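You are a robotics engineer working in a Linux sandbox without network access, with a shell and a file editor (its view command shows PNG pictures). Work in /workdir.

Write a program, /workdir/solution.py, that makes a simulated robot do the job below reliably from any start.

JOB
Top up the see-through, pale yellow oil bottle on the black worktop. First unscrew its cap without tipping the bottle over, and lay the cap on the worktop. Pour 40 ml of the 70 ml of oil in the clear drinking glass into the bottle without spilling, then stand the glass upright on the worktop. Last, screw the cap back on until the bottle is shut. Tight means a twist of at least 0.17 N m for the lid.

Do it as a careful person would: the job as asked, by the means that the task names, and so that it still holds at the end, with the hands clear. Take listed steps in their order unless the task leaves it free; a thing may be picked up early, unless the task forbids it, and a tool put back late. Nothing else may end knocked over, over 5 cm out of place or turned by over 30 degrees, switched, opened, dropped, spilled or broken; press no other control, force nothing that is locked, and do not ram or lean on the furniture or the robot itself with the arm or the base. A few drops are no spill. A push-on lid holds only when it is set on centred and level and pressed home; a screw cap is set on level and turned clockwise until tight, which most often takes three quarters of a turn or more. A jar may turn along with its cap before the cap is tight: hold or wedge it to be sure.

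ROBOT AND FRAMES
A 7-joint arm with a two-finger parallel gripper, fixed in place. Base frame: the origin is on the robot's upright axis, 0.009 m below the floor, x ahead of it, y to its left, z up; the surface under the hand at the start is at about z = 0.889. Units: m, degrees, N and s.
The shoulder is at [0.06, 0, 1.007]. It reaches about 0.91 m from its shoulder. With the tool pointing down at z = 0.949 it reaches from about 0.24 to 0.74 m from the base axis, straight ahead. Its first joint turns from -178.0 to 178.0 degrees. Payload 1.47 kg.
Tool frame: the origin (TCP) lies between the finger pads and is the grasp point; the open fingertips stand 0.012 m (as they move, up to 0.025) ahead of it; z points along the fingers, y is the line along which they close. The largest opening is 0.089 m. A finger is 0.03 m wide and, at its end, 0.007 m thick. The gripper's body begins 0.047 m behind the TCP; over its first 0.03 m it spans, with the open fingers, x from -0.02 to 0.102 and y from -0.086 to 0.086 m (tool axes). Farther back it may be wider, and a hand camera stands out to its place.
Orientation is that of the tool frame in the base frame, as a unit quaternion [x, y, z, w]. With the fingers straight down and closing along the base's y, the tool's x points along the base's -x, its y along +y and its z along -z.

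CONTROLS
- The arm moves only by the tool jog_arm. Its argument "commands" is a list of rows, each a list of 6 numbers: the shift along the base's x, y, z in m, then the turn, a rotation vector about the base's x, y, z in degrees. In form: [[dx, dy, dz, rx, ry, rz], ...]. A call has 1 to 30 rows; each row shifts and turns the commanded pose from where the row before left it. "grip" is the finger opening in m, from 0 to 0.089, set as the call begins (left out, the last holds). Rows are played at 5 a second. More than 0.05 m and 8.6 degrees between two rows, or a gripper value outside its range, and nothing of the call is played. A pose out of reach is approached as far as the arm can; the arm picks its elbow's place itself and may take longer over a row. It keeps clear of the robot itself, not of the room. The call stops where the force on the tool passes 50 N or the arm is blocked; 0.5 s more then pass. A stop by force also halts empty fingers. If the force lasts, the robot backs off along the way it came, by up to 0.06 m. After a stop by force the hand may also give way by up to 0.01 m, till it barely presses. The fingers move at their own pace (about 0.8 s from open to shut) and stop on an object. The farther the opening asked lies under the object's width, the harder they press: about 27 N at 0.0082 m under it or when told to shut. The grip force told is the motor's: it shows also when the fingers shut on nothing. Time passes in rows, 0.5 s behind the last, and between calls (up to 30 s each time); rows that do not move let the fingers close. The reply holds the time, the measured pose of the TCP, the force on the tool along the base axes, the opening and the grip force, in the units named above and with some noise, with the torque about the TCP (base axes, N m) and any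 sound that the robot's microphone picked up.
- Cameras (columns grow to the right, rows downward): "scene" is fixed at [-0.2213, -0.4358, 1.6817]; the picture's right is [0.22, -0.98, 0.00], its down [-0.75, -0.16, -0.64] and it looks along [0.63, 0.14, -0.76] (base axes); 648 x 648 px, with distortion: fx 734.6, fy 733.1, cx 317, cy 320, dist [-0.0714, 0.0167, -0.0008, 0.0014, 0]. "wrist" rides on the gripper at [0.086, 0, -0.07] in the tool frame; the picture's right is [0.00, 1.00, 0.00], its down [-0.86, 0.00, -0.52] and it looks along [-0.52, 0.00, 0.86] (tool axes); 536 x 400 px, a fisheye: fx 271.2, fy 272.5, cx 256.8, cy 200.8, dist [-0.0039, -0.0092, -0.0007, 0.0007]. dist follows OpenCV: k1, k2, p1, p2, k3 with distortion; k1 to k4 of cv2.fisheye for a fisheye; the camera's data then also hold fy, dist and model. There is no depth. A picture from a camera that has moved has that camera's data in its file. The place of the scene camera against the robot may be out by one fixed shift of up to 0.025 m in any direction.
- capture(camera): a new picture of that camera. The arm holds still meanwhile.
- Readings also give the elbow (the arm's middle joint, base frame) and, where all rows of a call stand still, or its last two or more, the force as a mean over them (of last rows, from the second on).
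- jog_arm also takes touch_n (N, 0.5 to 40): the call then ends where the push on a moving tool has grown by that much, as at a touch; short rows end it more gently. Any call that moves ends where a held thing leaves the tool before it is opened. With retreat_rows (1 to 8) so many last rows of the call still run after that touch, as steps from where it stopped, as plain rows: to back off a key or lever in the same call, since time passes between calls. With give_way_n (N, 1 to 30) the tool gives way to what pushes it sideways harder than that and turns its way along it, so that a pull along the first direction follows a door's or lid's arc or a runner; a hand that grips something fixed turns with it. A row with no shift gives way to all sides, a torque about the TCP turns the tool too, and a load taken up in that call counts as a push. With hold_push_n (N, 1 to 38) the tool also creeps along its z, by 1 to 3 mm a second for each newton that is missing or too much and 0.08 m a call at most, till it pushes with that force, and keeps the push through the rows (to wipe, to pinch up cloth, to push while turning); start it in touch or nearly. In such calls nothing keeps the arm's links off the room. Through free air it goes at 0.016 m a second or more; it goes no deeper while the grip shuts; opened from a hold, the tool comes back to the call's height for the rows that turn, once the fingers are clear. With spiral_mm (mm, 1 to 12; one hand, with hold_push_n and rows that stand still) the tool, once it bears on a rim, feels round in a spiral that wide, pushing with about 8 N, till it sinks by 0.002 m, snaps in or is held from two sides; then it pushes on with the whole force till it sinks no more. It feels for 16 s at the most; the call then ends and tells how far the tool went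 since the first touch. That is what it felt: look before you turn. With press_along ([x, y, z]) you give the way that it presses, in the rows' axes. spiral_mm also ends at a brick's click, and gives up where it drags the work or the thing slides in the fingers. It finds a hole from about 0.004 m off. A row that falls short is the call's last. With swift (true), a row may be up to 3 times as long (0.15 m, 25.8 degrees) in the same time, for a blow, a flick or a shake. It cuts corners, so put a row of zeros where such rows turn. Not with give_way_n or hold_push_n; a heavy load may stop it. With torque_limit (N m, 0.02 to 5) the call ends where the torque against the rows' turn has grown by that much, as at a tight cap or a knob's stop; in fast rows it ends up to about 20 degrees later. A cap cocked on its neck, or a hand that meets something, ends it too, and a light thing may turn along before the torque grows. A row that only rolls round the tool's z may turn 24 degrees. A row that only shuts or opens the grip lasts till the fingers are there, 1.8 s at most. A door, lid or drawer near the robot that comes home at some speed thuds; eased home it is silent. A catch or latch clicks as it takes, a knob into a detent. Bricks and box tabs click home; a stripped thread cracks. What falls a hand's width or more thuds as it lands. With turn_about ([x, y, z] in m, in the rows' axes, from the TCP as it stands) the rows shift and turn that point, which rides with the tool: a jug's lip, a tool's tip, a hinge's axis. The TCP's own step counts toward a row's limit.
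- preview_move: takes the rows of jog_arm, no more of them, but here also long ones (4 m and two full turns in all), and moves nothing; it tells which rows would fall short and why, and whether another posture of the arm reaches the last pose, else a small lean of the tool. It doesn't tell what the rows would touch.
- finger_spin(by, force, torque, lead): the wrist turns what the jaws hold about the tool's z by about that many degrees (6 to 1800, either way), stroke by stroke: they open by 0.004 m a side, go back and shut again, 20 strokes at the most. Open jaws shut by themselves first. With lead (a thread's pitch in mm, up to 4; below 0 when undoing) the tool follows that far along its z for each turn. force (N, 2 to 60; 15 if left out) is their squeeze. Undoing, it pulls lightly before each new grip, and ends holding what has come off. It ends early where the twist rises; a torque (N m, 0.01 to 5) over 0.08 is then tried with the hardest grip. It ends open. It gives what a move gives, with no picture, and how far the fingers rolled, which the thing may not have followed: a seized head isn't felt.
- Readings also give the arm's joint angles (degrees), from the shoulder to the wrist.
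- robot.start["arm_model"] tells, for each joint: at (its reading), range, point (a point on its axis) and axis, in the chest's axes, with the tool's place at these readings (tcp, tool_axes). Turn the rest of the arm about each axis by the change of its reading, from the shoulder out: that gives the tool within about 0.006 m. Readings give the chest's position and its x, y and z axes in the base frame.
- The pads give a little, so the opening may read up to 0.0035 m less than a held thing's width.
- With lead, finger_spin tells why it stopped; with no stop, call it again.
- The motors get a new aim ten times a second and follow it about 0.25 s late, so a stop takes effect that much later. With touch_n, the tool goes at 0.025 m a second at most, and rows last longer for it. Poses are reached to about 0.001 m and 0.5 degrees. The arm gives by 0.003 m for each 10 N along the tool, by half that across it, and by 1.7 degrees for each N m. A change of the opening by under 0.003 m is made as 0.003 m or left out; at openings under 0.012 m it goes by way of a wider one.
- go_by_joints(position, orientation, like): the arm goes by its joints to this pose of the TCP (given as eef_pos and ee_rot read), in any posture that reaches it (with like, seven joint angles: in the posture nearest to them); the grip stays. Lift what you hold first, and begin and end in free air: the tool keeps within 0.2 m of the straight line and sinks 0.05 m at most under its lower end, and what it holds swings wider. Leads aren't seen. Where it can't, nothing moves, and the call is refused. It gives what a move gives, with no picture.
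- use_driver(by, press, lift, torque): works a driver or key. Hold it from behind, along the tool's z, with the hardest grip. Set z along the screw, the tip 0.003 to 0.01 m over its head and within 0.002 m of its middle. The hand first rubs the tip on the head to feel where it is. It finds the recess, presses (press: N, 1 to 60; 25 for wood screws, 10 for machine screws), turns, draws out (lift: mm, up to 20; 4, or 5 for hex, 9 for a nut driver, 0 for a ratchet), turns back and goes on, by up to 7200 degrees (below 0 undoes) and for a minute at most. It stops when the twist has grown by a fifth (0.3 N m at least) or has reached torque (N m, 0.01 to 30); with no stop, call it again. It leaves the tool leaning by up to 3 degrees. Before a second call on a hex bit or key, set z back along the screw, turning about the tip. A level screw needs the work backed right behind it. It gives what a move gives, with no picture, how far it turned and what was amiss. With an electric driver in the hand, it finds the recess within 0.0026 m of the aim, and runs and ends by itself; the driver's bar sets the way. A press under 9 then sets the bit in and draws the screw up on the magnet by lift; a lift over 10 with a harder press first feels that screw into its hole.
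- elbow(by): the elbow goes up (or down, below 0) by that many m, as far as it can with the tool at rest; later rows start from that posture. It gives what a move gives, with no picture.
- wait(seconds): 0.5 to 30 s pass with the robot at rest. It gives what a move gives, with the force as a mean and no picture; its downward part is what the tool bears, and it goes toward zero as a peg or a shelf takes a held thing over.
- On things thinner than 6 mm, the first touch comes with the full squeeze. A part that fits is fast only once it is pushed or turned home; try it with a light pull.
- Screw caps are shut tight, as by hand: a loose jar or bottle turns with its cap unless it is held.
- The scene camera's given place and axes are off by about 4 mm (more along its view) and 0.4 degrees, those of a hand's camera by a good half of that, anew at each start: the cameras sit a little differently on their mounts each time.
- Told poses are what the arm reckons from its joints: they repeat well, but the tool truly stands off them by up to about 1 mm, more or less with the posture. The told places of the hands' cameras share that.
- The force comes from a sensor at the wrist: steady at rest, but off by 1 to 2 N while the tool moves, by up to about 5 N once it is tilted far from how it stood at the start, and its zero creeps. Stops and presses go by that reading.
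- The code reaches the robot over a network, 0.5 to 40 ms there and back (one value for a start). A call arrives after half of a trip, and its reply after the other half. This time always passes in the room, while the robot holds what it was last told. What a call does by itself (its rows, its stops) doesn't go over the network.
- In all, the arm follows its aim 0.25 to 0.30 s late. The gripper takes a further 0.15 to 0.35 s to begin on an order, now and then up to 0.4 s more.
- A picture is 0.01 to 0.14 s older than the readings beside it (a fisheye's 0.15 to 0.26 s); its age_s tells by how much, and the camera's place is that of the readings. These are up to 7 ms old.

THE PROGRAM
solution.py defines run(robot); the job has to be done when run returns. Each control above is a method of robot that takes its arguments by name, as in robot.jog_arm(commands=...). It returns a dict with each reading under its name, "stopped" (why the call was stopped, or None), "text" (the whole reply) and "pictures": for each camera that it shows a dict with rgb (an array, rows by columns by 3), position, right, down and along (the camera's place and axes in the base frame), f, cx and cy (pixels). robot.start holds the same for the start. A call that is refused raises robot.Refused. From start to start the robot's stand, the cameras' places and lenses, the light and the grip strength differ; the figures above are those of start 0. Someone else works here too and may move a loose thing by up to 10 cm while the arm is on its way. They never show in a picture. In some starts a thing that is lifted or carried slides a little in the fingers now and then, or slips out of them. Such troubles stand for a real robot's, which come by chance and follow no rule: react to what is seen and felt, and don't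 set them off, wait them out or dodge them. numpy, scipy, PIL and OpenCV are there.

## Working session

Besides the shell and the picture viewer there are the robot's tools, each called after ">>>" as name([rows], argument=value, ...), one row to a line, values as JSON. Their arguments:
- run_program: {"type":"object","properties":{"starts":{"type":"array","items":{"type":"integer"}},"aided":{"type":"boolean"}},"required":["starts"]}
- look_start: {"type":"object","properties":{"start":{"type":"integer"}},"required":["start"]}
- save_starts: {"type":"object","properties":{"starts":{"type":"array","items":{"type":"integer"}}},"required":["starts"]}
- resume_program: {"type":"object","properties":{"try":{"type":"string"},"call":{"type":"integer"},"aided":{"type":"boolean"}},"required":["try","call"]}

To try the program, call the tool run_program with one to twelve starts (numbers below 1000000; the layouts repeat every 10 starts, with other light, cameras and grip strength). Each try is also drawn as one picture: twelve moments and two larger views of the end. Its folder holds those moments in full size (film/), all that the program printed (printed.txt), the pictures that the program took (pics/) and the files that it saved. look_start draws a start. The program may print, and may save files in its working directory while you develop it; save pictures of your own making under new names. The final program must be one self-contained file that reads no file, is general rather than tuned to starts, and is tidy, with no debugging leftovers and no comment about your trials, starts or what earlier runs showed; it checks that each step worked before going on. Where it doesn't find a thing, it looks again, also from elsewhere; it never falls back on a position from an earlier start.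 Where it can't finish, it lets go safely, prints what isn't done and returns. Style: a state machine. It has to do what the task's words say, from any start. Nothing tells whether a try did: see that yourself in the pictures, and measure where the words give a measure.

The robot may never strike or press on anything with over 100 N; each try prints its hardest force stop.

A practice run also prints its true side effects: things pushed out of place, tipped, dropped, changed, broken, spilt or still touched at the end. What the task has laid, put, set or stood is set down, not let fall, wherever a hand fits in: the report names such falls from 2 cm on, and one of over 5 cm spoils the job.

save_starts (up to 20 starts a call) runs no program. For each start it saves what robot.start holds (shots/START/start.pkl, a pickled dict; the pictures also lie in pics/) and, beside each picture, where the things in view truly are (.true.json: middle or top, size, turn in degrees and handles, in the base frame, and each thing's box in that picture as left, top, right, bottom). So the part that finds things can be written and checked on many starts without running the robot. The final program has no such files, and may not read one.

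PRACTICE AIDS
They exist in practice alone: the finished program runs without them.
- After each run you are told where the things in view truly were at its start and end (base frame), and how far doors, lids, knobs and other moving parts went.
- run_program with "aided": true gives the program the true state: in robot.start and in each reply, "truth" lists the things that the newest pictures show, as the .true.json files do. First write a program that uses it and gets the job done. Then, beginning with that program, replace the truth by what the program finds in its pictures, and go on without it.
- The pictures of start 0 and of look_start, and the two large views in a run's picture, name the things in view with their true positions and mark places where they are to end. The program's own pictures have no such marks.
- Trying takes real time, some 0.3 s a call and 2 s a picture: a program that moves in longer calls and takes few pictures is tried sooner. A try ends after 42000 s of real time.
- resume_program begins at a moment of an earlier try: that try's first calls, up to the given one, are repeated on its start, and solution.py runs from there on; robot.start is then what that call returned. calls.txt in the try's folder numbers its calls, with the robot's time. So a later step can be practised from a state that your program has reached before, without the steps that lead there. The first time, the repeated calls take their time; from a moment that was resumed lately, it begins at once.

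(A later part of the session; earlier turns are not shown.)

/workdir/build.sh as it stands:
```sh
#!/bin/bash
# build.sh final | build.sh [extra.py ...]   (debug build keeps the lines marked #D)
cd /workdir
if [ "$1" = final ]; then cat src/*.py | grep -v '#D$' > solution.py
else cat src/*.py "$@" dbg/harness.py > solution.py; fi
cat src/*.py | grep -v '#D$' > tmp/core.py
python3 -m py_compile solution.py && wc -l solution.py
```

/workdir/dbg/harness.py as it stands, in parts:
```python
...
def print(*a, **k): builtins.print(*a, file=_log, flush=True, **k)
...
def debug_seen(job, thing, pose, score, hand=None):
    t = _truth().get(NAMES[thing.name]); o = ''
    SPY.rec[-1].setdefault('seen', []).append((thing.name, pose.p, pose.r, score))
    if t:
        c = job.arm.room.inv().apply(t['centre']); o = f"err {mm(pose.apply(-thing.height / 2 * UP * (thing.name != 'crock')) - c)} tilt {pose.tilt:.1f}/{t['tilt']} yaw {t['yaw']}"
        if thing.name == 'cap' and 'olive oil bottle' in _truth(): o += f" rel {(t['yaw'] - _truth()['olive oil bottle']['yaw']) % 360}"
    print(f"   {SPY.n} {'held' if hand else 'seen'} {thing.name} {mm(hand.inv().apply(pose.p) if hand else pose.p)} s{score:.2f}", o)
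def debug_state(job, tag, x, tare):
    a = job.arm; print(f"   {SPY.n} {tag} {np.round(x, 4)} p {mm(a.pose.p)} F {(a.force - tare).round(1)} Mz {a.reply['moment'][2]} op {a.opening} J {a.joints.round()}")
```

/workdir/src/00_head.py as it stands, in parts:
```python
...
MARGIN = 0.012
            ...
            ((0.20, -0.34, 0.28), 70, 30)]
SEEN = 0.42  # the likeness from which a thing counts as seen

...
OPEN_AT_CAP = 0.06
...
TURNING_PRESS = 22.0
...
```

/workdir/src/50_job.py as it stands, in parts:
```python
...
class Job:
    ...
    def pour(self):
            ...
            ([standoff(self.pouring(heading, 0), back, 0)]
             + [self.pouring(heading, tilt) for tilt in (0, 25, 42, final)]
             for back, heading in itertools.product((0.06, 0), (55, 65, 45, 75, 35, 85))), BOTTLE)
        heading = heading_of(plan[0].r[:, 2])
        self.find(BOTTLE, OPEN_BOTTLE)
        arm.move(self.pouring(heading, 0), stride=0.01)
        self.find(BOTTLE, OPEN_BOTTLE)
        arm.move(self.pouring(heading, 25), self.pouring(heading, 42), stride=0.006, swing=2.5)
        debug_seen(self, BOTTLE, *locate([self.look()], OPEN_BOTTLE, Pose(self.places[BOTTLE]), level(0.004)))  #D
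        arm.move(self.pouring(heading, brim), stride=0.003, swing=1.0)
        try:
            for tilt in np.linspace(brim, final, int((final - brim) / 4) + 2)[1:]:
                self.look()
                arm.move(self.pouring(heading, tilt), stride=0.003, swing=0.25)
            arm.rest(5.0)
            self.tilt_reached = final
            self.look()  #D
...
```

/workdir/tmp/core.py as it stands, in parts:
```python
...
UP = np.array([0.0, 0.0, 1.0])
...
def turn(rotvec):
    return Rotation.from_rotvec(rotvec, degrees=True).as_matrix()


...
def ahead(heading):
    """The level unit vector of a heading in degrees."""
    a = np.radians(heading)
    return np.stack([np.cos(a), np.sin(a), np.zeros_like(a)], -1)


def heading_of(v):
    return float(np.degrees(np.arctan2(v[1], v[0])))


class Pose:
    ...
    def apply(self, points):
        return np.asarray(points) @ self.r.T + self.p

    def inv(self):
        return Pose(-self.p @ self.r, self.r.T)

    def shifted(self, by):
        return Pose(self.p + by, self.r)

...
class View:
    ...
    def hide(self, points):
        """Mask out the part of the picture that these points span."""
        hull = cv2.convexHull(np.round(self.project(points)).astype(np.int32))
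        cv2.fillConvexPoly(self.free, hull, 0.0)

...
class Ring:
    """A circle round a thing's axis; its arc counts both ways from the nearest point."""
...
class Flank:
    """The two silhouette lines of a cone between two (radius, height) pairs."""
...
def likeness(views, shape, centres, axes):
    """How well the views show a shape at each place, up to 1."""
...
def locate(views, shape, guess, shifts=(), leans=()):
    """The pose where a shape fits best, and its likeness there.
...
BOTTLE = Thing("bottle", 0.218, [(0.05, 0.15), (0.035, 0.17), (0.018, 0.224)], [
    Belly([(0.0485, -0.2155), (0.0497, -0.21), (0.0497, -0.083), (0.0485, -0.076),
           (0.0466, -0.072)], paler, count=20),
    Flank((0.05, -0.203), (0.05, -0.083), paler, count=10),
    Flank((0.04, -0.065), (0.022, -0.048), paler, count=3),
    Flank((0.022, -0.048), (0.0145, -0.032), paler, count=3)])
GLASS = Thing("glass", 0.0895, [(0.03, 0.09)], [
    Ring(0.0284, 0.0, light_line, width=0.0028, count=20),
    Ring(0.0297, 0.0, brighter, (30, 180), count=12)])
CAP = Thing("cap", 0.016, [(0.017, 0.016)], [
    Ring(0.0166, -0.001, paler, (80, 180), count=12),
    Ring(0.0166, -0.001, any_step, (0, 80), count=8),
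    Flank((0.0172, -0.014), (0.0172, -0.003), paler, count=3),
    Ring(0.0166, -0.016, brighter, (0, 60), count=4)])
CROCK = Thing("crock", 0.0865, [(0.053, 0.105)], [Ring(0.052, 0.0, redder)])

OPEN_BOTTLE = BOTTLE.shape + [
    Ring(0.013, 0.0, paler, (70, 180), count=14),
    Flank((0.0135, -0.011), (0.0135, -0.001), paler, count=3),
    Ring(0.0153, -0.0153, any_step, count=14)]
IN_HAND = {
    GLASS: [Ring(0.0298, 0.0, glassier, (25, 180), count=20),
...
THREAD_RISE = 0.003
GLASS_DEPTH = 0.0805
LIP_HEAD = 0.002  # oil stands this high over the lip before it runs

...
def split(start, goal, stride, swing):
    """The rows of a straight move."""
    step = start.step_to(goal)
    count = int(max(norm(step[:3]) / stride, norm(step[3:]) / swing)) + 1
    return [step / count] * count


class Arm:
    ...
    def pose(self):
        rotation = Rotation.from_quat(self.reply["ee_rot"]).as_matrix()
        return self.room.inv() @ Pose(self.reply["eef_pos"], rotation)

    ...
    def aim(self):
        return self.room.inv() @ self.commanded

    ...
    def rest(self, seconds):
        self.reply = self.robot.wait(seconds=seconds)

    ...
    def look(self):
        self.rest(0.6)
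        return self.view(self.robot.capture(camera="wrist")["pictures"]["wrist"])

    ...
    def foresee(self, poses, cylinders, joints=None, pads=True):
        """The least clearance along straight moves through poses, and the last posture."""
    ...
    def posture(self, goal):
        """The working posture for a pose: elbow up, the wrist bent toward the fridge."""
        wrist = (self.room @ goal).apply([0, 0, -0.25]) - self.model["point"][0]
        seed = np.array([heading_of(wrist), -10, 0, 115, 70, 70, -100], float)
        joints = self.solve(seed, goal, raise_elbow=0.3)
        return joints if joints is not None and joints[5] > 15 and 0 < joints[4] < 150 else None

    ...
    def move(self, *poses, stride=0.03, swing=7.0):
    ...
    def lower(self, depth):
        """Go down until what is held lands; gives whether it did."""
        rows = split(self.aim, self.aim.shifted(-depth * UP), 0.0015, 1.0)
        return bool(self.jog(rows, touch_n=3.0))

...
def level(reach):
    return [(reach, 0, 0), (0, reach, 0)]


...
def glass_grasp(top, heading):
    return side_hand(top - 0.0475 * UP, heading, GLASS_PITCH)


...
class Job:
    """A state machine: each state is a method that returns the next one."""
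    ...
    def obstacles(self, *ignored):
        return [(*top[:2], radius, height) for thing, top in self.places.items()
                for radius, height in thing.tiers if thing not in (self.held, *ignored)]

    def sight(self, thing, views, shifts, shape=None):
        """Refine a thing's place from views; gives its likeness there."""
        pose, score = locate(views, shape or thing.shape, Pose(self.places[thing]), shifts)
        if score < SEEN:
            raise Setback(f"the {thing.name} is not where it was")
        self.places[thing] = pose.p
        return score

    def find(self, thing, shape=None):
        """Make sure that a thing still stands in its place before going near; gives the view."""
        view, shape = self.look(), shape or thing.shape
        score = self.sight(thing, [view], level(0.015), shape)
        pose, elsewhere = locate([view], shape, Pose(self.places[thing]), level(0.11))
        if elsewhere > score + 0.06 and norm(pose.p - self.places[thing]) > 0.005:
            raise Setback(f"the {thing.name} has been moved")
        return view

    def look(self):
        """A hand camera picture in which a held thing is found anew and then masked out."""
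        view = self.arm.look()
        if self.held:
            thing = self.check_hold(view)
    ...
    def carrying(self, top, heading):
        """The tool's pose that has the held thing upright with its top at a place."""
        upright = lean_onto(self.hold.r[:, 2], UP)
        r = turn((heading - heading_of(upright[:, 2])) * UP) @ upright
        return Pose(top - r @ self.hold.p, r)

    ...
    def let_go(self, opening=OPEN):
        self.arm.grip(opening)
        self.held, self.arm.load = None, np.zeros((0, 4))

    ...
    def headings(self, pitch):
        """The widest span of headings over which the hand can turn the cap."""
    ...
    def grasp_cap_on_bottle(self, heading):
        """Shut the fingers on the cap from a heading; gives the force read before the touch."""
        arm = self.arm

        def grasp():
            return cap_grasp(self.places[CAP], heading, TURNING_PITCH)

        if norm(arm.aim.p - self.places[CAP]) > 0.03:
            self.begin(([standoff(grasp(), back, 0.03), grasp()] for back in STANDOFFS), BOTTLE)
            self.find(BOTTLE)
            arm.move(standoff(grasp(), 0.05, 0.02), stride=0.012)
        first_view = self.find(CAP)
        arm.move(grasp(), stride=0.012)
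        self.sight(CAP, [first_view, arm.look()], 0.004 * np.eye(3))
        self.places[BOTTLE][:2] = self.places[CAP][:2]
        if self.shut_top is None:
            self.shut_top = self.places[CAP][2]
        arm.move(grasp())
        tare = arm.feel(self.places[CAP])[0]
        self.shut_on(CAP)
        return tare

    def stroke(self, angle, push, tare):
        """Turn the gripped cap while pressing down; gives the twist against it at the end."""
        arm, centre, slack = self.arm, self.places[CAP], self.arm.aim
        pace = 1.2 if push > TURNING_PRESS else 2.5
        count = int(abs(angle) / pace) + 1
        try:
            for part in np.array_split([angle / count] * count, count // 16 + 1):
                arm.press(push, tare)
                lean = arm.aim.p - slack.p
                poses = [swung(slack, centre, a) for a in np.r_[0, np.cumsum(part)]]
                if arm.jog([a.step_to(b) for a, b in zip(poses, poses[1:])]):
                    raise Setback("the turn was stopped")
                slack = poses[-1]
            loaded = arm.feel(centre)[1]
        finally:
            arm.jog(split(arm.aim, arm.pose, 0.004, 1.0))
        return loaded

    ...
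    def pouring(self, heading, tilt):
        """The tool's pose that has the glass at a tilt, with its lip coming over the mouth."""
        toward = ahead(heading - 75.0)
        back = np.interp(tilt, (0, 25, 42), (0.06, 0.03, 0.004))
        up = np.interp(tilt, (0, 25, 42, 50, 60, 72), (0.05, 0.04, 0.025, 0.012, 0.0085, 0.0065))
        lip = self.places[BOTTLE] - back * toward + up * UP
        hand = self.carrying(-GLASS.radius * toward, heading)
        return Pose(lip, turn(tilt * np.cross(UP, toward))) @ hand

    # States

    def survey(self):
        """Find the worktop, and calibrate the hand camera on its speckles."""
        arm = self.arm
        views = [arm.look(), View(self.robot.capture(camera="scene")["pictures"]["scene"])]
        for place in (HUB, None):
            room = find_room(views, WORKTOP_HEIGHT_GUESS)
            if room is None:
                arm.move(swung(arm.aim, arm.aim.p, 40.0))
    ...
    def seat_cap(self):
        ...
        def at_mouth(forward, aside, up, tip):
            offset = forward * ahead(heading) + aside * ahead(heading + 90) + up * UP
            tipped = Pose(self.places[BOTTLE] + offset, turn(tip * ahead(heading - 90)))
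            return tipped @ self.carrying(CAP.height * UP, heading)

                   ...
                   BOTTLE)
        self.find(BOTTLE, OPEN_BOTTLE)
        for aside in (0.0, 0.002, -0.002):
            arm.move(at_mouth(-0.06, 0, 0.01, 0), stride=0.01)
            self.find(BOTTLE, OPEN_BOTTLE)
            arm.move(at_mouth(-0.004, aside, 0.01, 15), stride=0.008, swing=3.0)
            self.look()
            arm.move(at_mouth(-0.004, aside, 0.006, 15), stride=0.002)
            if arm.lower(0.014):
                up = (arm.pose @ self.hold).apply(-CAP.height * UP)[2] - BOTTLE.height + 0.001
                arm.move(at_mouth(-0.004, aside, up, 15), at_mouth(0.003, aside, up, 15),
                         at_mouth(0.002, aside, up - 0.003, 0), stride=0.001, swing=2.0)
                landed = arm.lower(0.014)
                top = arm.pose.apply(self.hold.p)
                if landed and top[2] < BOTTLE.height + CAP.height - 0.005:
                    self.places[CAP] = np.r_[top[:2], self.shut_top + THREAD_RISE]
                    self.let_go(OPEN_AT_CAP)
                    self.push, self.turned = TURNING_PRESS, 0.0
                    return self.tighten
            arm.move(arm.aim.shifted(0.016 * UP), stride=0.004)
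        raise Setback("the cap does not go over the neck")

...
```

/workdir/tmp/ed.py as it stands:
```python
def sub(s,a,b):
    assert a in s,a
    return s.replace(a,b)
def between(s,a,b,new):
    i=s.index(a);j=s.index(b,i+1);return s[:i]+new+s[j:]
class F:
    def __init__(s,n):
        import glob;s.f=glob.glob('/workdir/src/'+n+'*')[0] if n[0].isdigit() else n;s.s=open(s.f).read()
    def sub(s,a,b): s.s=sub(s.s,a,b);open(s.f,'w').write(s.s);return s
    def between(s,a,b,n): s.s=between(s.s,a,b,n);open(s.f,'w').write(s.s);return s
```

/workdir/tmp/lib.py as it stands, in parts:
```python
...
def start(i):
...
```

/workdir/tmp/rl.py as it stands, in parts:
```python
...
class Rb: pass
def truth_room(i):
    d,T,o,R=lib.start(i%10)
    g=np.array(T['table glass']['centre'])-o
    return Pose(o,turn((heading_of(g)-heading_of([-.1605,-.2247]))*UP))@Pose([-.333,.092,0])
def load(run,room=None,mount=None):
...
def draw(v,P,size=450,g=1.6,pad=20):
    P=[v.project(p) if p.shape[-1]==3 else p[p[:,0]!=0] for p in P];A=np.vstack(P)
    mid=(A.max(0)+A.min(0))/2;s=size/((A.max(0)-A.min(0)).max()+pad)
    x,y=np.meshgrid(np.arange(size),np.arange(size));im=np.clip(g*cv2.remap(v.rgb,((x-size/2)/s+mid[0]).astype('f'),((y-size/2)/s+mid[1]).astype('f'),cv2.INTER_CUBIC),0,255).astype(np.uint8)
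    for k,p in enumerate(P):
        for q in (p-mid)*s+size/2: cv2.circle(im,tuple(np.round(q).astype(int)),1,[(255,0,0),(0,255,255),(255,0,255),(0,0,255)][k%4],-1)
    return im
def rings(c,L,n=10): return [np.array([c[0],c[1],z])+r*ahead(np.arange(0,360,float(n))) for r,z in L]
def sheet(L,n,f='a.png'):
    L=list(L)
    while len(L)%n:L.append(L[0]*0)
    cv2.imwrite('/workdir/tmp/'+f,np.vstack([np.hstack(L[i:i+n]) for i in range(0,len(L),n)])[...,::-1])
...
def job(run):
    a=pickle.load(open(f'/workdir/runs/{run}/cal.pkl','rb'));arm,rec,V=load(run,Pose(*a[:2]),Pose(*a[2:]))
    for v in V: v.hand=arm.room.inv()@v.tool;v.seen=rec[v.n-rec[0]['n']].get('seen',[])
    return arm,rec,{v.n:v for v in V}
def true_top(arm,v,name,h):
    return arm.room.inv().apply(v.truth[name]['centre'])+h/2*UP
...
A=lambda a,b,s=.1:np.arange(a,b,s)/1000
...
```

View /workdir/runs/021_start0/film.png

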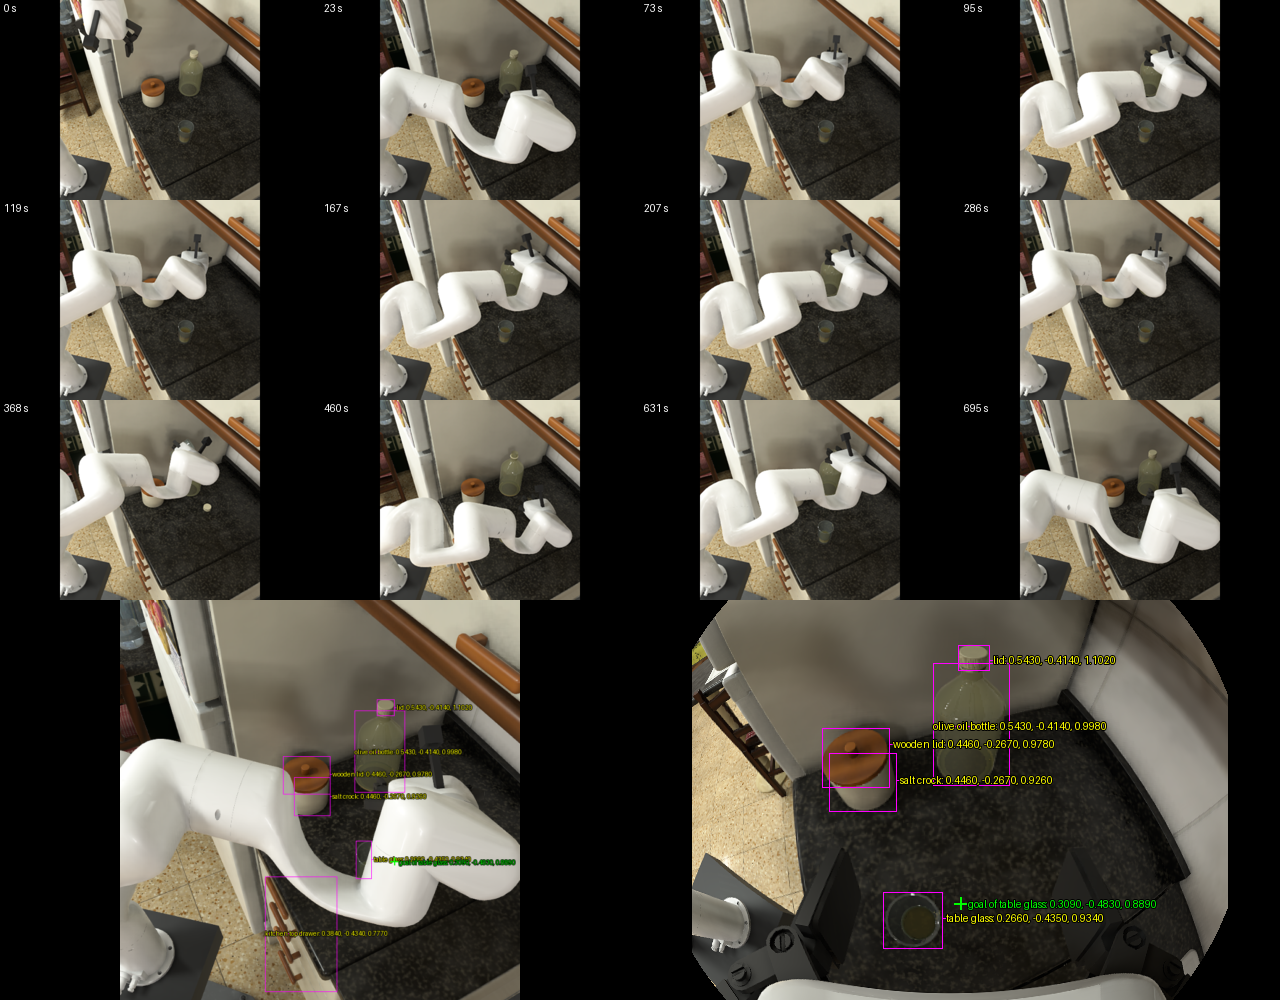

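```bash
cd /workdir && cat > tmp/t7.py <<'E'
from rl import *
NECKS={'neck':OPEN_BOTTLE[4:],
 'collar':[Ring(0.0153,-0.0153,brighter,(0,100),count=16)],
 'mix':[Ring(0.013, 0.0, yellower, (70, 180), count=14),Flank((0.0135, -0.011), (0.0135, -0.001), yellower, count=4),Ring(0.0153,-0.0153,brighter,(0,100),count=16)],
 'mouth':[Ring(0.013, 0.0, yellower, (80, 180), count=20),Flank((0.0135, -0.009), (0.0135, -0.001), yellower, count=4)]}
R={k:[] for k in ['used','old_open','old_held',*NECKS]};L=[]
for s in (0,3,4,5,6,7):
  arm,rec,V=job(f'021_start{s}')
  old=[v.seen[0][1] for v in V.values() if v.tag=='lift_cap']
  vs=[v for v in V.values() if v.tag=='seat_cap'][:3]
  bias=np.mean([v.seen[0][1]-true_top(arm,v,'lid',.016) for v in vs[:2]],0)
  v=vs[1];t=true_top(arm,v,'olive oil bottle',.218)+bias;h=heading_of(v.hand.r[:,2]);e=lambda p:1000*np.array([(p-t)@ahead(h),(p-t)@ahead(h+90)])
  c=Pose(*v.seen[0][1:3]);rim=.018*ahead(np.arange(0,360,20.));v.hide(c.apply(np.r_[rim,rim-.016*UP]))
  R['used'].append(e(v.seen[1][1]));R['old_open'].append(e(old[-2]));R['old_held'].append(e(old[-1]))
  for k,sh in NECKS.items(): p,sc=locate([v],sh,Pose(v.seen[1][1]),level(.004));R[k].append(np.r_[e(p.p),sc])
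  L.append(draw(v,rings(t,[(.013,.218),(.0153,.2027)],30),400,1.3,30))
for k,x in R.items(): x=np.array(x);print(k,'mean',x.mean(0).round(2),'sd',x.std(0).round(2),x[:,:2].round(1).tolist())
sheet(L,3)
E
cd tmp && python3 t7.py
```

```text
used mean [ 2.76 -0.1 ] sd [1.87 1.31] [[-1.0, -1.1], [4.7, -0.5], [2.2, 0.5], [2.8, -1.2], [3.9, 2.5], [3.9, -0.9]]
old_open mean [0.49 0.44] sd [0.3  0.32] [[0.8, 0.8], [0.0, 0.6], [0.6, 0.3], [0.2, -0.2], [0.5, 0.4], [0.8, 0.7]]
old_held mean [ 0.54 -0.56] sd [0.78 1.07] [[0.7, -0.7], [-0.1, -0.8], [1.8, -2.4], [-0.6, -0.7], [0.4, 1.0], [1.1, 0.3]]
neck mean [1.7  0.18 0.5 ] sd [0.52 0.66 0.02] [[1.3, -0.4], [1.6, 0.3], [2.2, 0.6], [1.4, -0.6], [1.1, 1.4], [2.6, -0.2]]
collar mean [-1.47  1.4   0.6 ] sd [3.43 0.95 0.19] [[-3.2, 1.0], [-3.3, 1.4], [-2.4, 1.2], [-3.5, 0.4], [6.2, 3.4], [-2.5, 0.9]]
mix mean [-2.18  0.94  0.45] sd [0.7  0.46 0.03] [[-2.3, 0.5], [-3.2, 1.1], [-1.4, 1.2], [-2.8, 0.3], [-2.1, 1.7], [-1.3, 0.8]]
mouth mean [1.36 0.36 0.5 ] sd [0.46 0.35 0.01] [[0.9, 0.2], [1.6, 0.7], [1.8, 0.1], [1.0, -0.1], [1.0, 0.9], [2.0, 0.4]]
```

View /workdir/tmp/a.png

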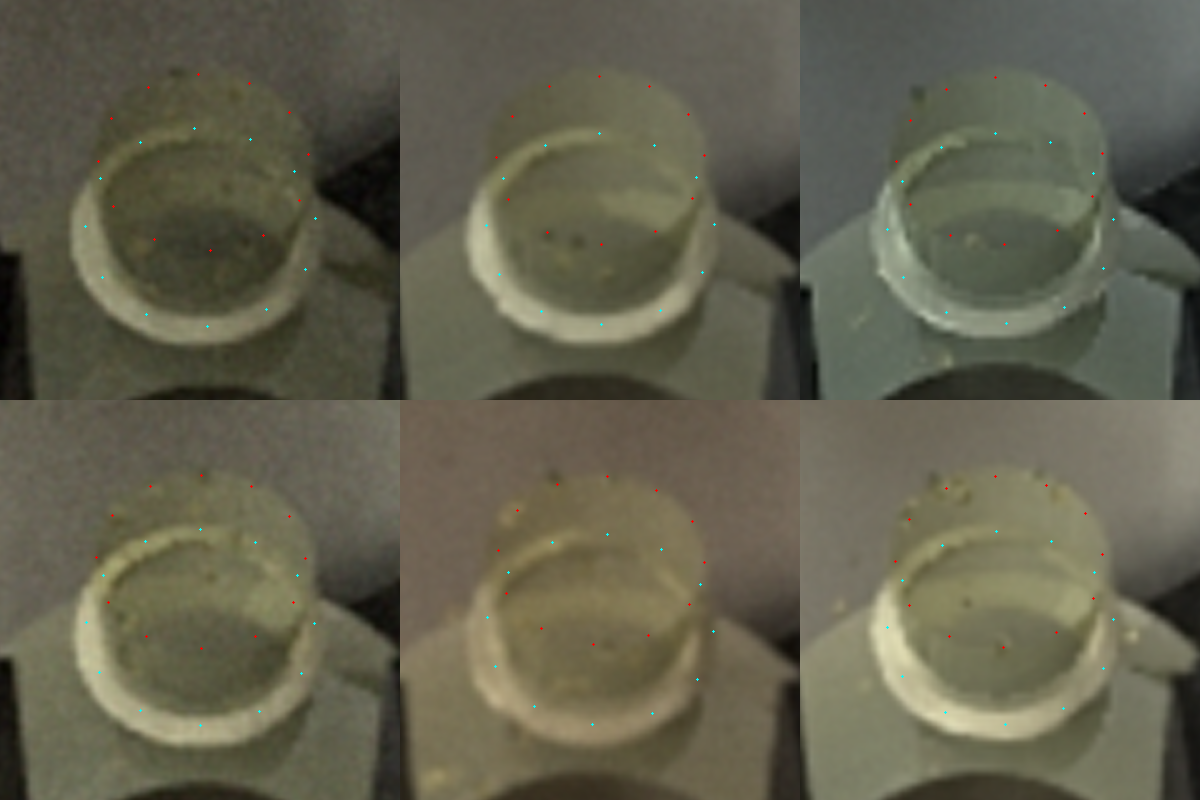

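```bash
cd /workdir && cat > tmp/d21.py <<'E'
from rl import *
def masked(v):
    s=v.seen[0]
    if v.opening<.056 and s[0] in('cap','glass'):
        th=CAP if s[0]=='cap' else GLASS;rim=(th.radius+.001)*ahead(np.arange(0,360,20.));v.hide(Pose(*s[1:3]).apply(np.r_[rim,rim-th.height*UP]))
    return v
def data(runs):
  D=[]
  for run in runs:
    arm,rec,V=job(run)
    vs=[v for v in V.values() if v.tag=='seat_cap'][:2]
    bias=np.mean([v.seen[0][1]-true_top(arm,v,'lid',.016) for v in vs],0);bias[2]=0
    for k,v in enumerate(vs+[v for v in V.values() if v.tag=='pour'][:3]):
        t=true_top(arm,v,'olive oil bottle',.218)+bias;t[2]=.218;D.append((run,k,masked(v),t))
  return D
E
cat > tmp/t8.py <<'E'
from d21 import *
D=data([f'021_start{s}' for s in (0,3,4,5,6,7)])
for name,mk,rs,zs in (('mouth',lambda r:Ring(r,0,yellower,(80,180),count=20),A(12,15),A(216,220)),('collar',lambda r:Ring(r,0,brighter,(0,100),count=20),A(14,18),A(197,205))):
  for ks in ((0,1),(2,3)):
    S=sum(np.array([likeness([v],[mk(r)],np.array([[t[0],t[1],z] for z in zs]),np.tile(UP,(len(zs),1))) for r in rs]) for _,k,v,t in D if k in ks)/12
    i,j=np.unravel_index(S.argmax(),S.shape);print(name,ks,rs[i],zs[j],S.max())
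E
cd tmp && python3 t8.py
```

```text
mouth (0, 1) 0.013999999999999993 0.2179999999999999 0.49409948190053304
mouth (2, 3) 0.01489999999999999 0.2179999999999999 0.49622734983762107
collar (0, 1) 0.01689999999999999 0.20109999999999978 0.5559077541033426
collar (2, 3) 0.01739999999999999 0.20089999999999977 0.6576313039402903
```

```bash
cd /workdir && cat > tmp/t8.py <<'E'
from d21 import *
D=data([f'021_start{s}' for s in (0,3,4,5,6,7)])
NECK=[Ring(0.014,0,yellower,(80,180),count=16),Flank((0.014,-.009),(0.014,-.001),yellower,count=3),Ring(.017,-.017,paler,(0,100),count=16)]
for name,sh in (('neck',NECK),('all',BOTTLE.shape+NECK),('old',OPEN_BOTTLE)):
 for kk in range(5):
  R=[]
  for run,k,v,t in D:
    if k!=kk:continue
    h=heading_of(v.hand.r[:,2]);p,s=locate([v],sh,Pose(t),level(.015))
    f=max(locate([v],sh,Pose(t+d*ahead(a)),level(d-.012))[1] for d in (.05,) for a in (0.,90.,180.,270.)) if kk<4 else 0
    R.append((1000*(p.p-t)@ahead(h),1000*(p.p-t)@ahead(h+90),s,s-f))
  R=np.array(R);print(name,kk,'mean',R.mean(0).round(2),'sd',R.std(0)[:2].round(2),'min',R.min(0)[2:].round(2))
E
cd tmp && time python3 t8.py
```

```text
neck 0 mean [0.06 0.75 0.56 0.22] sd [0.49 0.41] min [0.52 0.16]
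neck 1 mean [0.1  0.51 0.58 0.33] sd [0.34 0.37] min [0.54 0.26]
neck 2 mean [-0.79  0.34  0.63  0.26] sd [0.64 0.45] min [0.6  0.23]
neck 3 mean [ 0.27 -0.49  0.52  0.19] sd [0.4  0.34] min [0.44 0.12]
neck 4 mean [0.7  0.74 0.41 0.41] sd [1.04 0.81] min [0.39 0.39]
all 0 mean [0.08 0.79 0.55 0.19] sd [0.51 0.42] min [0.51 0.14]
all 1 mean [0.14 0.45 0.54 0.32] sd [0.33 0.38] min [0.5 0.3]
all 2 mean [-0.56  0.15  0.59  0.25] sd [0.53 0.47] min [0.56 0.22]
all 3 mean [ 0.28 -0.5   0.49  0.18] sd [0.39 0.29] min [0.43 0.13]
all 4 mean [0.11 0.4  0.48 0.48] sd [0.35 0.54] min [0.47 0.47]
old 0 mean [1.23 1.   0.5  0.16] sd [0.37 0.49] min [0.48 0.12]
old 1 mean [1.08 0.2  0.47 0.12] sd [0.98 0.83] min [0.43 0.1 ]
old 2 mean [ 0.54 -0.59  0.58  0.17] sd [0.51 0.44] min [0.55 0.15]
old 3 mean [ 1.24 -0.7   0.61  0.2 ] sd [0.49 0.33] min [0.58 0.17]
old 4 mean [ 0.8  -0.19  0.54  0.54] sd [0.45 0.43] min [0.53 0.53]
real	0m24.576s
user	0m24.340s
sys	0m0.944s
```

```bash
cd /workdir && cat > tmp/p1.py <<'E'
from ed import *
F('35').between('OPEN_BOTTLE =','IN_HAND =','''OPEN_BOTTLE = BOTTLE.shape + [
    Ring(0.014, 0.0, yellower, (80, 180)),
    Flank((0.014, -0.009), (0.014, -0.001), yellower, count=3),
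    Ring(0.017, -0.017, paler, (0, 100))]
''').sub('LIP_HEAD = 0.002 ','LIP_HEAD = 0.0017 ')
F('00').sub('SEEN = 0.42','SEEN = 0.35')
f=F('50')
f.sub('''        first_view = self.find(CAP)
''','''            first_view = self.find(CAP)
        else:
            first_view = arm.look()
            self.sight(CAP, [first_view], level(0.008))
''')
f.between('            if arm.lower(0.014):\n                up =','            arm.move(arm.aim.shifted(0.016','''            arm.lower(0.01)
            up = (arm.pose @ self.hold).apply(-CAP.height * UP)[2] - BOTTLE.height + 0.001
            arm.move(at_mouth(-0.004, aside, up, 15), at_mouth(0.003, aside, up, 15),
                     at_mouth(0.002, aside, up - 0.003, 0), stride=0.001, swing=2.0)
            landed = arm.lower(0.014)
            top = arm.pose.apply(self.hold.p)
            debug_state(self, 'landed', np.r_[up, top], 0)  #D
            if landed and top[2] < BOTTLE.height + CAP.height - 0.005:
                self.places[CAP] = np.r_[top[:2], self.shut_top + THREAD_RISE]
                self.let_go(OPEN_AT_CAP)
                self.push, self.turned = TURNING_PRESS, 0.0
                return self.tighten
''')
F('/workdir/dbg/harness.py').sub("(thing.name, pose.p, pose.r, score)","(thing.name, pose.p.copy(), pose.r, score)")
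E
cd tmp && python3 p1.py && cd .. && ./build.sh && cat > tmp/t9.py <<'E'
from d21 import *
for s in (0,3,4,5,6,7):
  arm,rec,V=job(f'021_start{s}');o=''
  for tag,i,th in (('loosen',0,BOTTLE),('loosen',1,CAP),('lay_cap',-1,CAP),('take_cap',0,CAP),('reach_glass',0,GLASS)):
    v=[v for v in V.values() if v.tag==tag][i];t=v.seen[0][1];sc=v.seen[0][3]
    f=max(locate([v],th.shape,Pose(t+.06*ahead(a)),level(.048))[1] for a in (0.,90.,180.,270.));o+=f' {tag}:{th.name} {sc:.2f}/{f:.2f}'
  vs=[v for v in V.values() if v.tag=='survey'];print(s,o,[(x[0],round(x[3],2)) for x in vs[-1].seen],len(vs))
E
cd tmp && python3 t9.py; grep -h "elbow\|!!" ../runs/021*/log.txt | cut -c1-130; grep -h "held glass" ../runs/021_start[07]/log.txt | cut -c1-90
```

```text
1401 solution.py
0  loosen:bottle 0.67/0.58 loosen:cap 0.72/0.46 lay_cap:cap 0.86/0.43 take_cap:cap 0.87/0.46 reach_glass:glass 0.74/0.24 [('bottle', 0.66), ('glass', 0.77), ('crock', 0.61), ('cap', 0.47), ('cap', 0.58)] 7
3  loosen:bottle 0.64/0.56 loosen:cap 0.70/0.43 lay_cap:cap 0.85/0.42 take_cap:cap 0.85/0.42 reach_glass:glass 0.73/0.22 [('bottle', 0.65), ('glass', 0.77), ('crock', 0.6), ('cap', 0.48), ('cap', 0.6)] 7
4  loosen:bottle 0.68/0.68 loosen:cap 0.67/0.45 lay_cap:cap 0.86/0.42 take_cap:cap 0.87/0.41 reach_glass:glass 0.75/0.22 [('bottle', 0.67), ('glass', 0.79), ('crock', 0.62), ('cap', 0.5), ('cap', 0.55)] 7
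5  loosen:bottle 0.67/0.54 loosen:cap 0.68/0.45 lay_cap:cap 0.84/0.44 take_cap:cap 0.85/0.42 reach_glass:glass 0.74/0.26 [('bottle', 0.65), ('glass', 0.76), ('crock', 0.62), ('cap', 0.51), ('cap', 0.6)] 7
6  loosen:bottle 0.65/0.48 loosen:cap 0.59/0.45 lay_cap:cap 0.83/0.41 take_cap:cap 0.84/0.39 reach_glass:glass 0.70/0.19 [('bottle', 0.64), ('glass', 0.73), ('crock', 0.6), ('cap', 0.51), ('cap', 0.51)] 6
7  loosen:bottle 0.67/0.54 loosen:cap 0.66/0.45 lay_cap:cap 0.86/0.40 take_cap:cap 0.86/0.43 reach_glass:glass 0.74/0.22 [('bottle', 0.66), ('glass', 0.77), ('crock', 0.61), ('cap', 0.51), ('cap', 0.54)] 7
   elbow [ -94.   -14.9   31.1  129.7   88.1   64.5 -110.9] [ -94.   -14.6   31.1  129.6   88.1   64.5 -111. ] [-0.0006 -0.0007  0
   elbow [ -78.5  -14.8   32.6  129.7   91.1   58.2 -110.2] [ -78.5  -14.8   32.6  129.7   91.1   58.3 -110.2] [0.0006 0.0009 0.00
   elbow [ -12.     1.3   51.8  115.3   88.6   55.2 -111.6] [ -12.     1.3   51.8  115.3   88.6   55.2 -111.6] [-0.0018  0.0021  0
   elbow [ -15.5   20.2   42.7   96.3   57.3   75.8 -107.1] [   3.6   16.6   19.1   95.5   63.7   81.4 -109.3] [-0.0019  0.0014  0
   elbow [  14.4    6.1   44.2  111.6   85.8   53.1 -111.6] [  14.4    6.1   44.2  111.6   85.8   53.1 -111.6] [ 0.0006  0.0011 -0
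   elbow [   2.7   -6.8   30.9  122.5   82.9   78.6 -115. ] [   2.8   -6.7   30.9  122.5   82.9   78.6 -115. ] [ 0.      0.0008 -0
   elbow [   4.7    6.1   32.4  118.3   69.    76.1 -120.8] [   4.7    6.1   32.4  118.3   69.    76.  -120.8] [-0.0003  0.0009 -0
   elbow [  10.5   21.4   32.9  101.7   62.6   69.8 -114.4] [  10.5   21.3   32.9  101.8   62.7   69.8 -114.4] [-0.0001  0.0006 -0
   elbow [  12.2   31.2   32.1  105.5   62.8   62.5 -125.6] [  22.5   28.8   19.3  105.    68.2   67.3 -127.6] [ 0.0001  0.001  -0
   elbow [  23.1  -26.1   34.7  140.   100.4   53.6 -109.7] [  34.9  -23.1   25.3  139.8   98.2   48.4 -110.6] [ 0.0003  0.0007  0
   elbow [  19.2  -16.    37.8  129.8   97.7   47.8 -108.1] [  19.2  -16.    37.8  129.8   97.7   47.8 -108.2] [ 0.0018  0.0003  0
   elbow [  -3.7    7.5   51.8  111.    82.1   55.4 -110.6] [  -3.7    7.5   51.8  111.    82.1   55.4 -110.6] [-0.0001  0.0001  0
   elbow [ -14.9    5.1   41.4  110.9   65.5   82.1 -113.2] [ -14.9    5.2   41.4  110.8   65.5   82.1 -113.2] [-0.001   0.0001 -0
   elbow [  -5.9   22.3   41.7   94.    56.3   73.7 -105.6] [   9.2   19.    22.3   93.5   62.8   78.8 -108.1] [-0.001   0.0003 -0
   elbow [  12.   -26.1   32.2  140.6   97.5   59.  -110.4] [  23.7  -23.4   22.8  140.4   95.2   54.  -111. ] [ 0.0007  0.001   0
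   243 held glass [ 45.6   0.5 -15.7] s0.72 err [ 0.2 -1.8  0.1] tilt 0.3/0 yaw -51.0
   247 held glass [ 44.9   0.7 -15.8] s0.48 err [ 1.  -1.8 -0.6] tilt 0.2/0 yaw -71.0
   250 held glass [ 45.9   0.6 -15.6] s0.48 err [ 1.9 -2.2  0.1] tilt 0.5/0 yaw -71.0
   253 held glass [ 45.8   0.5 -15. ] s0.54 err [ 1.1 -1.1 -0.7] tilt 42.1/42 yaw -70.0
   256 held glass [ 49.5   0.2 -14. ] s0.53 err [ 1.2 -1.7 -0.6] tilt 54.1/53 yaw -67.0
   259 held glass [ 49.4  -0.4 -14. ] s0.52 err [ 1.1 -1.6 -0. ] tilt 57.5/56 yaw -66.0
   262 held glass [ 49.1   0.  -13.8] s0.53 err [ 0.4 -0.8 -0.9] tilt 60.9/60 yaw -66.0
   265 held glass [ 48.9   0.1 -14.2] s0.56 err [ 0.9 -1.4  0.1] tilt 64.7/64 yaw -65.0
   268 held glass [ 49.3   0.2 -14. ] s0.53 err [ 1.3 -1.7 -0.2] tilt 69.0/68 yaw -64.0
   272 held glass [ 55.6   0.1 -13.6] s0.50 err [ 0.9 -0.8 -0.6] tilt 72.6/72 yaw -62.0
   276 held glass [ 55.7   0.  -14.1] s0.67 err [-0.1 -1.  -0.6] tilt 0.5/1 yaw -49.0
   236 held glass [ 45.4   0.5 -14.8] s0.72 err [ 0.6  0.8 -1.2] tilt 0.1/0 yaw 45.0
   240 held glass [ 45.5   0.6 -15. ] s0.52 err [-0.   0.5 -0.4] tilt 0.5/0 yaw 25.0
   243 held glass [ 45.2   0.5 -15.2] s0.54 err [-0.2  0.3 -1. ] tilt 0.4/0 yaw 25.0
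   246 held glass [ 45.5   0.7 -14.9] s0.57 err [-0.7  0.6 -1.2] tilt 42.0/42 yaw 25.0
   249 held glass [ 45.7   0.5 -14.9] s0.55 err [-0.3  1.4 -1.1] tilt 53.4/53 yaw 26.0
   252 held glass [ 45.4   0.7 -14.7] s0.55 err [-0.4  1.3 -1.1] tilt 57.4/58 yaw 25.0
   255 held glass [ 44.6   0.4 -14.4] s0.53 err [-1.   3.3 -1.1] tilt 60.7/61 yaw 26.0
   258 held glass [ 44.7   0.6 -14.4] s0.53 err [-0.3  2.6 -1.4] tilt 65.2/66 yaw 27.0
   261 held glass [ 48.2   0.  -13.8] s0.51 err [-1.1  1.3 -0. ] tilt 69.4/68 yaw 32.0
   265 held glass [ 48.   -0.6 -13.6] s0.49 err [-0.8  3.  -0.4] tilt 72.0/71 yaw 34.0
   269 held glass [ 48.7   0.1 -14. ] s0.71 err [-0.4  0.6 -0.4] tilt 0.6/1 yaw 47.0
```

```bash
cd /workdir && cat > tmp/holds.py <<'E'
import sys,re,glob,pickle
for d in sorted(glob.glob('/workdir/runs/'+sys.argv[1]+'*')):
    rec={r['n']:r for r in pickle.load(open(d+'/rec.pkl','rb'))};o=[];last={}
    for l in open(d+'/log.txt'):
        m=re.search(r'(\d+) held (\w+) \[(.*?)\]',l)
        if m:
            p=[float(x) for x in m[3].split()];q=last.get(m[2])
            if q is None or max(abs(a-b) for a,b in zip(p,q))>1.5: o.append(f"{m[1]}:{m[2]}({p[0]},{p[2]})op{rec[int(m[1])-1]['opening']*1000:.1f}");last[m[2]]=p
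    print(d.split('/')[-1],' '.join(o))
E
python3 tmp/holds.py 021; python3 - <<'E'
import pickle
for r in pickle.load(open('/workdir/runs/021_start0/rec.pkl','rb')):
    if 241<=r['n']<=276 and 'opening' in r: print(r['n'],r['call'],r['clock'],r['opening'],r['grip_force'],r.get('sound',''),end=' | ')
E
```

```text
021_start0 216:cap(-0.3,10.2)op33.1 243:glass(45.6,-15.7)op53.3 256:glass(49.5,-14.0)op52.1 272:glass(55.6,-13.6)op51.1 297:cap(-6.1,8.7)op33.1
021_start3 213:cap(-1.3,11.8)op33.2 240:glass(47.2,-16.6)op52.7 295:cap(-5.6,10.1)op33.2
021_start4 208:cap(-1.0,11.8)op33.2 236:glass(46.2,-16.3)op52.8 289:cap(-4.3,10.7)op33.2
021_start5 210:cap(-2.1,11.4)op33.2 243:glass(45.1,-16.0)op53.2 247:glass(48.0,-13.7)op52.0 298:cap(-5.9,10.4)op33.2 301:cap(-7.8,7.3)op33.2
021_start6 204:cap(0.9,12.1)op32.8 231:glass(45.8,-15.3)op53.2 285:cap(-5.4,10.6)op32.8
021_start7 206:cap(-1.2,10.9)op33.2 236:glass(45.4,-14.8)op53.2 261:glass(48.2,-13.8)op51.9 290:cap(-5.5,9.9)op33.2
241 jog_arm 336.7 0.0533 26.8  | 242 wait 337.9 0.0533 26.3  | 244 jog_arm 344.9 0.0533 26.0  | 245 elbow 345.7 0.0533 26.5  | 246 wait 346.9 0.0533 26.3  | 248 jog_arm 352.4 0.0533 27.1  | 249 wait 353.5 0.0533 26.7  | 251 jog_arm 361.1 0.0533 26.6  | 252 wait 362.3 0.0533 26.2  | 254 jog_arm 368.4 0.0521 23.9  | 255 wait 369.5 0.0521 24.0  | 257 jog_arm 376.0 0.0521 24.1  | 258 wait 377.1 0.0521 23.9  | 260 jog_arm 383.4 0.0521 23.7  | 261 wait 384.5 0.0521 23.7  | 263 jog_arm 391.0 0.0521 24.0  | 264 wait 392.1 0.0521 24.3  | 266 jog_arm 398.7 0.0521 23.7  | 267 wait 399.8 0.0521 24.2  | 269 jog_arm 406.0 0.0511 21.4  | 270 wait 411.5 0.0511 22.2  | 271 wait 412.6 0.0511 21.5  | 273 jog_arm 421.9 0.0511 22.1  | 274 jog_arm 426.7 0.0511 22.1  | 275 wait 427.8 0.0511 22.4  | 
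```

```bash
cd /workdir && cat > tmp/p1.py <<'E'
from ed import *
f=F('50')
f.sub("(0.06, 0.03, 0.004))","(0.06, 0.03, 0.0025))")
f.between('''        debug_seen(self, BOTTLE, *locate([self.look()]''','        finally:\n            arm.move(*(self.pouring','''        self.look()
        arm.move(self.pouring(heading, brim), stride=0.003, swing=1.0)
        try:
            for step, tilt in enumerate(np.linspace(brim, final, int(final - brim) + 2)[1:]):
                if step % 6 == 0:
                    self.look()
                self.tip(heading, tilt)
            arm.rest(5.0)
            self.tilt_reached = final
            self.look()  #D
''')
f.sub('''    # States
''','''    def tip(self, heading, tilt):
        """Tip the glass on; if the fingers feel it slide, stop the flow and aim anew."""
        arm = self.arm
        for _ in range(3):
            opening = arm.opening
            arm.move(self.pouring(heading, tilt), stride=0.003, swing=0.3)
            if abs(arm.opening - opening) < 0.00025:
                break
            print('   felt slide', self.robot.n)  #D
            arm.move(self.pouring(heading, tilt - 5), swing=2.5)
            self.look()
            arm.move(self.pouring(heading, tilt - 3), stride=0.003)

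    # States
''')
E
cd tmp && python3 p1.py && cd .. && ./build.sh && cat > tmp/t10.py <<'E'
from rl import *
import itertools
def mk(i):
    d=pickle.load(open(f'/workdir/shots/{i}/start.pkl','rb'));rb=Rb();rb.start=d;j=Job(rb);j.arm.room=truth_room(i)@Pose([.012,.004,0]);j.arm.reply=dict(d)
    j.places={BOTTLE:np.array([.321,-.096,.218]),GLASS:np.array([.1605,-.321,.0895]),CROCK:np.array([.141,-.078,.0865]),CAP:np.array([.33,-.23,.016])};return j
if __name__=='__main__':
 offs=[(0,0),(.1,0),(.07,-.07),(0,-.1),(-.07,-.07),(-.07,0),(0,.04),(.09,.04)];print(offs)
 for i in range(10):
  o=[]
  for off in offs:
    j=mk(i);a=j.arm;j.places[BOTTLE][:2]+=off;j.places[CAP]=j.places[BOTTLE]+.004*UP;s=''
    for p,op in ((15,.089),(22,.033)):
        a.reply['opening']=op
        try:s+='%d-%d '%j.headings(p)
        except Setback:s+='NONE '
    a.reply['opening']=.053;j.held=GLASS;j.hold=glass_grasp(np.zeros(3),0).inv()
    def ok(h):
        pl=[j.pouring(h,t) for t in (0,25,42,72)];q=a.posture(pl[0]);return q is not None and a.foresee(pl,j.obstacles(BOTTLE),q)[0]>=MARGIN
    j.places[CAP]=np.array([.33,-.33,.016]);s+='p'+str(next((h for h in (55,65,45,75,35,85) if ok(h)),'NONE'));o.append(s)
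  print(i,' | '.join(o))
E
cd tmp && time python3 t10.py
```

```text
1415 solution.py
[(0, 0), (0.1, 0), (0.07, -0.07), (0, -0.1), (-0.07, -0.07), (-0.07, 0), (0, 0.04), (0.09, 0.04)]
0 25-85 30-85 p55 | 25-80 30-75 p55 | 25-80 25-80 p55 | 25-85 25-85 p55 | 25-85 25-85 p55 | 25-85 30-90 p55 | 50-100 35-85 p75 | 50-80 30-80 pNONE
1 30-90 35-80 p55 | 30-90 35-55 pNONE | 25-85 25-60 p45 | 25-85 25-80 p55 | 25-85 25-85 p55 | 30-90 35-95 p55 | 50-110 40-80 pNONE | 50-100 35-60 pNONE
2 40-100 40-80 p55 | 35-95 40-90 p55 | 30-90 35-65 p55 | 30-90 30-80 p55 | 30-90 35-95 p55 | 40-100 45-95 p55 | 50-110 45-85 pNONE | 50-95 40-95 p75
3 30-90 35-85 p55 | 30-80 30-75 p55 | 25-80 25-80 p55 | 25-85 25-85 p55 | 25-85 25-85 p55 | 30-90 35-95 p55 | 50-100 35-85 p75 | 50-80 35-80 pNONE
4 30-90 35-80 p55 | 30-90 35-55 pNONE | 25-85 30-65 p45 | 25-85 25-80 p55 | 25-85 30-90 p55 | 35-95 35-95 p55 | 50-110 40-80 pNONE | 50-95 40-60 pNONE
5 35-95 40-80 p55 | 35-95 40-60 p55 | 30-90 35-65 p55 | 25-85 30-80 p55 | 30-90 35-95 p55 | 35-95 40-95 p55 | 50-110 45-80 pNONE | 50-95 40-65 pNONE
6 35-95 40-85 p55 | 35-80 35-80 p55 | 30-85 35-85 p55 | 30-90 30-85 p55 | 30-90 35-95 p55 | 40-100 40-100 p55 | 50-105 45-90 p75 | 50-85 40-80 pNONE
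7 30-90 35-80 p55 | 30-90 35-60 pNONE | 25-85 30-65 p55 | 25-85 25-80 p55 | 25-85 30-90 p55 | 35-95 40-95 p55 | 50-110 40-80 pNONE | 50-95 40-60 pNONE
8 30-90 35-80 p55 | 30-90 35-50 pNONE | 25-85 25-60 p45 | 25-85 25-75 p55 | 25-85 25-85 p55 | 30-90 35-95 p55 | 50-110 40-80 pNONE | 50-110 35-55 pNONE
9 30-90 35-80 p55 | 30-90 35-55 pNONE | 25-85 30-65 p45 | 25-85 25-80 p55 | 25-85 30-90 p55 | 30-90 35-95 p55 | 50-110 40-80 pNONE | 50-95 40-60 pNONE
real	0m7.296s
user	0m7.346s
sys	0m0.112s
```

```bash
cd /workdir && cat > tmp/t11.py <<'E'
from t10 import *
def pouring(self, heading, off, tilt):
    toward = ahead(heading - off)
    back = np.interp(tilt, (0, 25, 42), (0.06, 0.03, 0.004));up = np.interp(tilt, (0, 25, 42, 50, 60, 72), (UP0, 0.035, 0.025, 0.013, 0.01, 0.008))
    return Pose(self.places[BOTTLE] - back * toward + up * UP, turn(tilt * np.cross(UP, toward))) @ self.carrying(-GLASS.radius * toward, heading)
for UP0 in (.05,.03):
 for i in (0,1,2,4,5,8):
  o=[]
  for off in [(.1,0),(0,.04),(.09,.04)]:
    j=mk(i);a=j.arm;j.places[BOTTLE][:2]+=off;a.reply['opening']=.053;j.held=GLASS;j.hold=glass_grasp(np.zeros(3),0).inv();j.arm.load=np.array([(*j.hold.apply(-d*UP),.03) for d in (0,.02,.04,.06)])
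    def ok(h,w):
        pl=[pouring(j,h,w,t) for t in (0,25,42,72)];q=a.posture(pl[0]);return q is not None and a.foresee(pl,j.obstacles(BOTTLE),q)[0]>=MARGIN
    o.append(' '.join(f'{w}:'+','.join(str(h) for h in range(25,110,10) if ok(h,w)) for w in (60,75,90,105)))
  print(UP0,i,' | '.join(o))
E
cd tmp && time python3 t11.py
```

```text
0.05 0 60: 75:55 90:65,75 105:75,85 | 60: 75: 90:85,95 105:105 | 60: 75: 90: 105:
0.05 1 60: 75: 90:65,75,85 105:75,85,95 | 60: 75: 90:85,95,105 105:105 | 60: 75: 90:85,95 105:105
0.05 2 60: 75:55,65,75 90:65,75,85 105:75,85,95 | 60: 75: 90:85,95,105 105:105 | 60: 75:75 90:85 105:
0.05 4 60: 75: 90:65,75,85 105:75,85,95 | 60: 75: 90:85,95,105 105:105 | 60: 75: 90:85 105:105
0.05 5 60: 75:55 90:65,75,85 105:75,85,95 | 60: 75: 90:85,95,105 105:105 | 60: 75: 90:85 105:
0.05 8 60: 75: 90:65,75,85,95 105:75,85,95,105 | 60: 75: 90:85,95,105 105:105 | 60: 75: 90:85,95,105 105:105
0.03 0 60: 75:55 90:65,75 105:75,85 | 60: 75: 90:85,95 105:105 | 60: 75: 90: 105:
0.03 1 60: 75: 90:65,75,85 105:75,85,95 | 60: 75: 90:85,95,105 105:105 | 60: 75: 90:85,95 105:105
0.03 2 60: 75:55,65,75 90:65,75,85 105:75,85,95 | 60: 75: 90:85,95,105 105:105 | 60: 75:75 90:85 105:
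0.03 4 60: 75: 90:65,75,85 105:75,85,95 | 60: 75: 90:85,95,105 105:105 | 60: 75: 90:85 105:105
0.03 5 60: 75:55 90:65,75,85 105:75,85,95 | 60: 75: 90:85,95,105 105:105 | 60: 75: 90:85 105:
0.03 8 60: 75: 90:65,75,85,95 105:75,85,95,105 | 60: 75: 90:85,95,105 105:105 | 60: 75: 90:85,95,105 105:105
real	0m11.259s
user	0m11.379s
sys	0m0.052s
```

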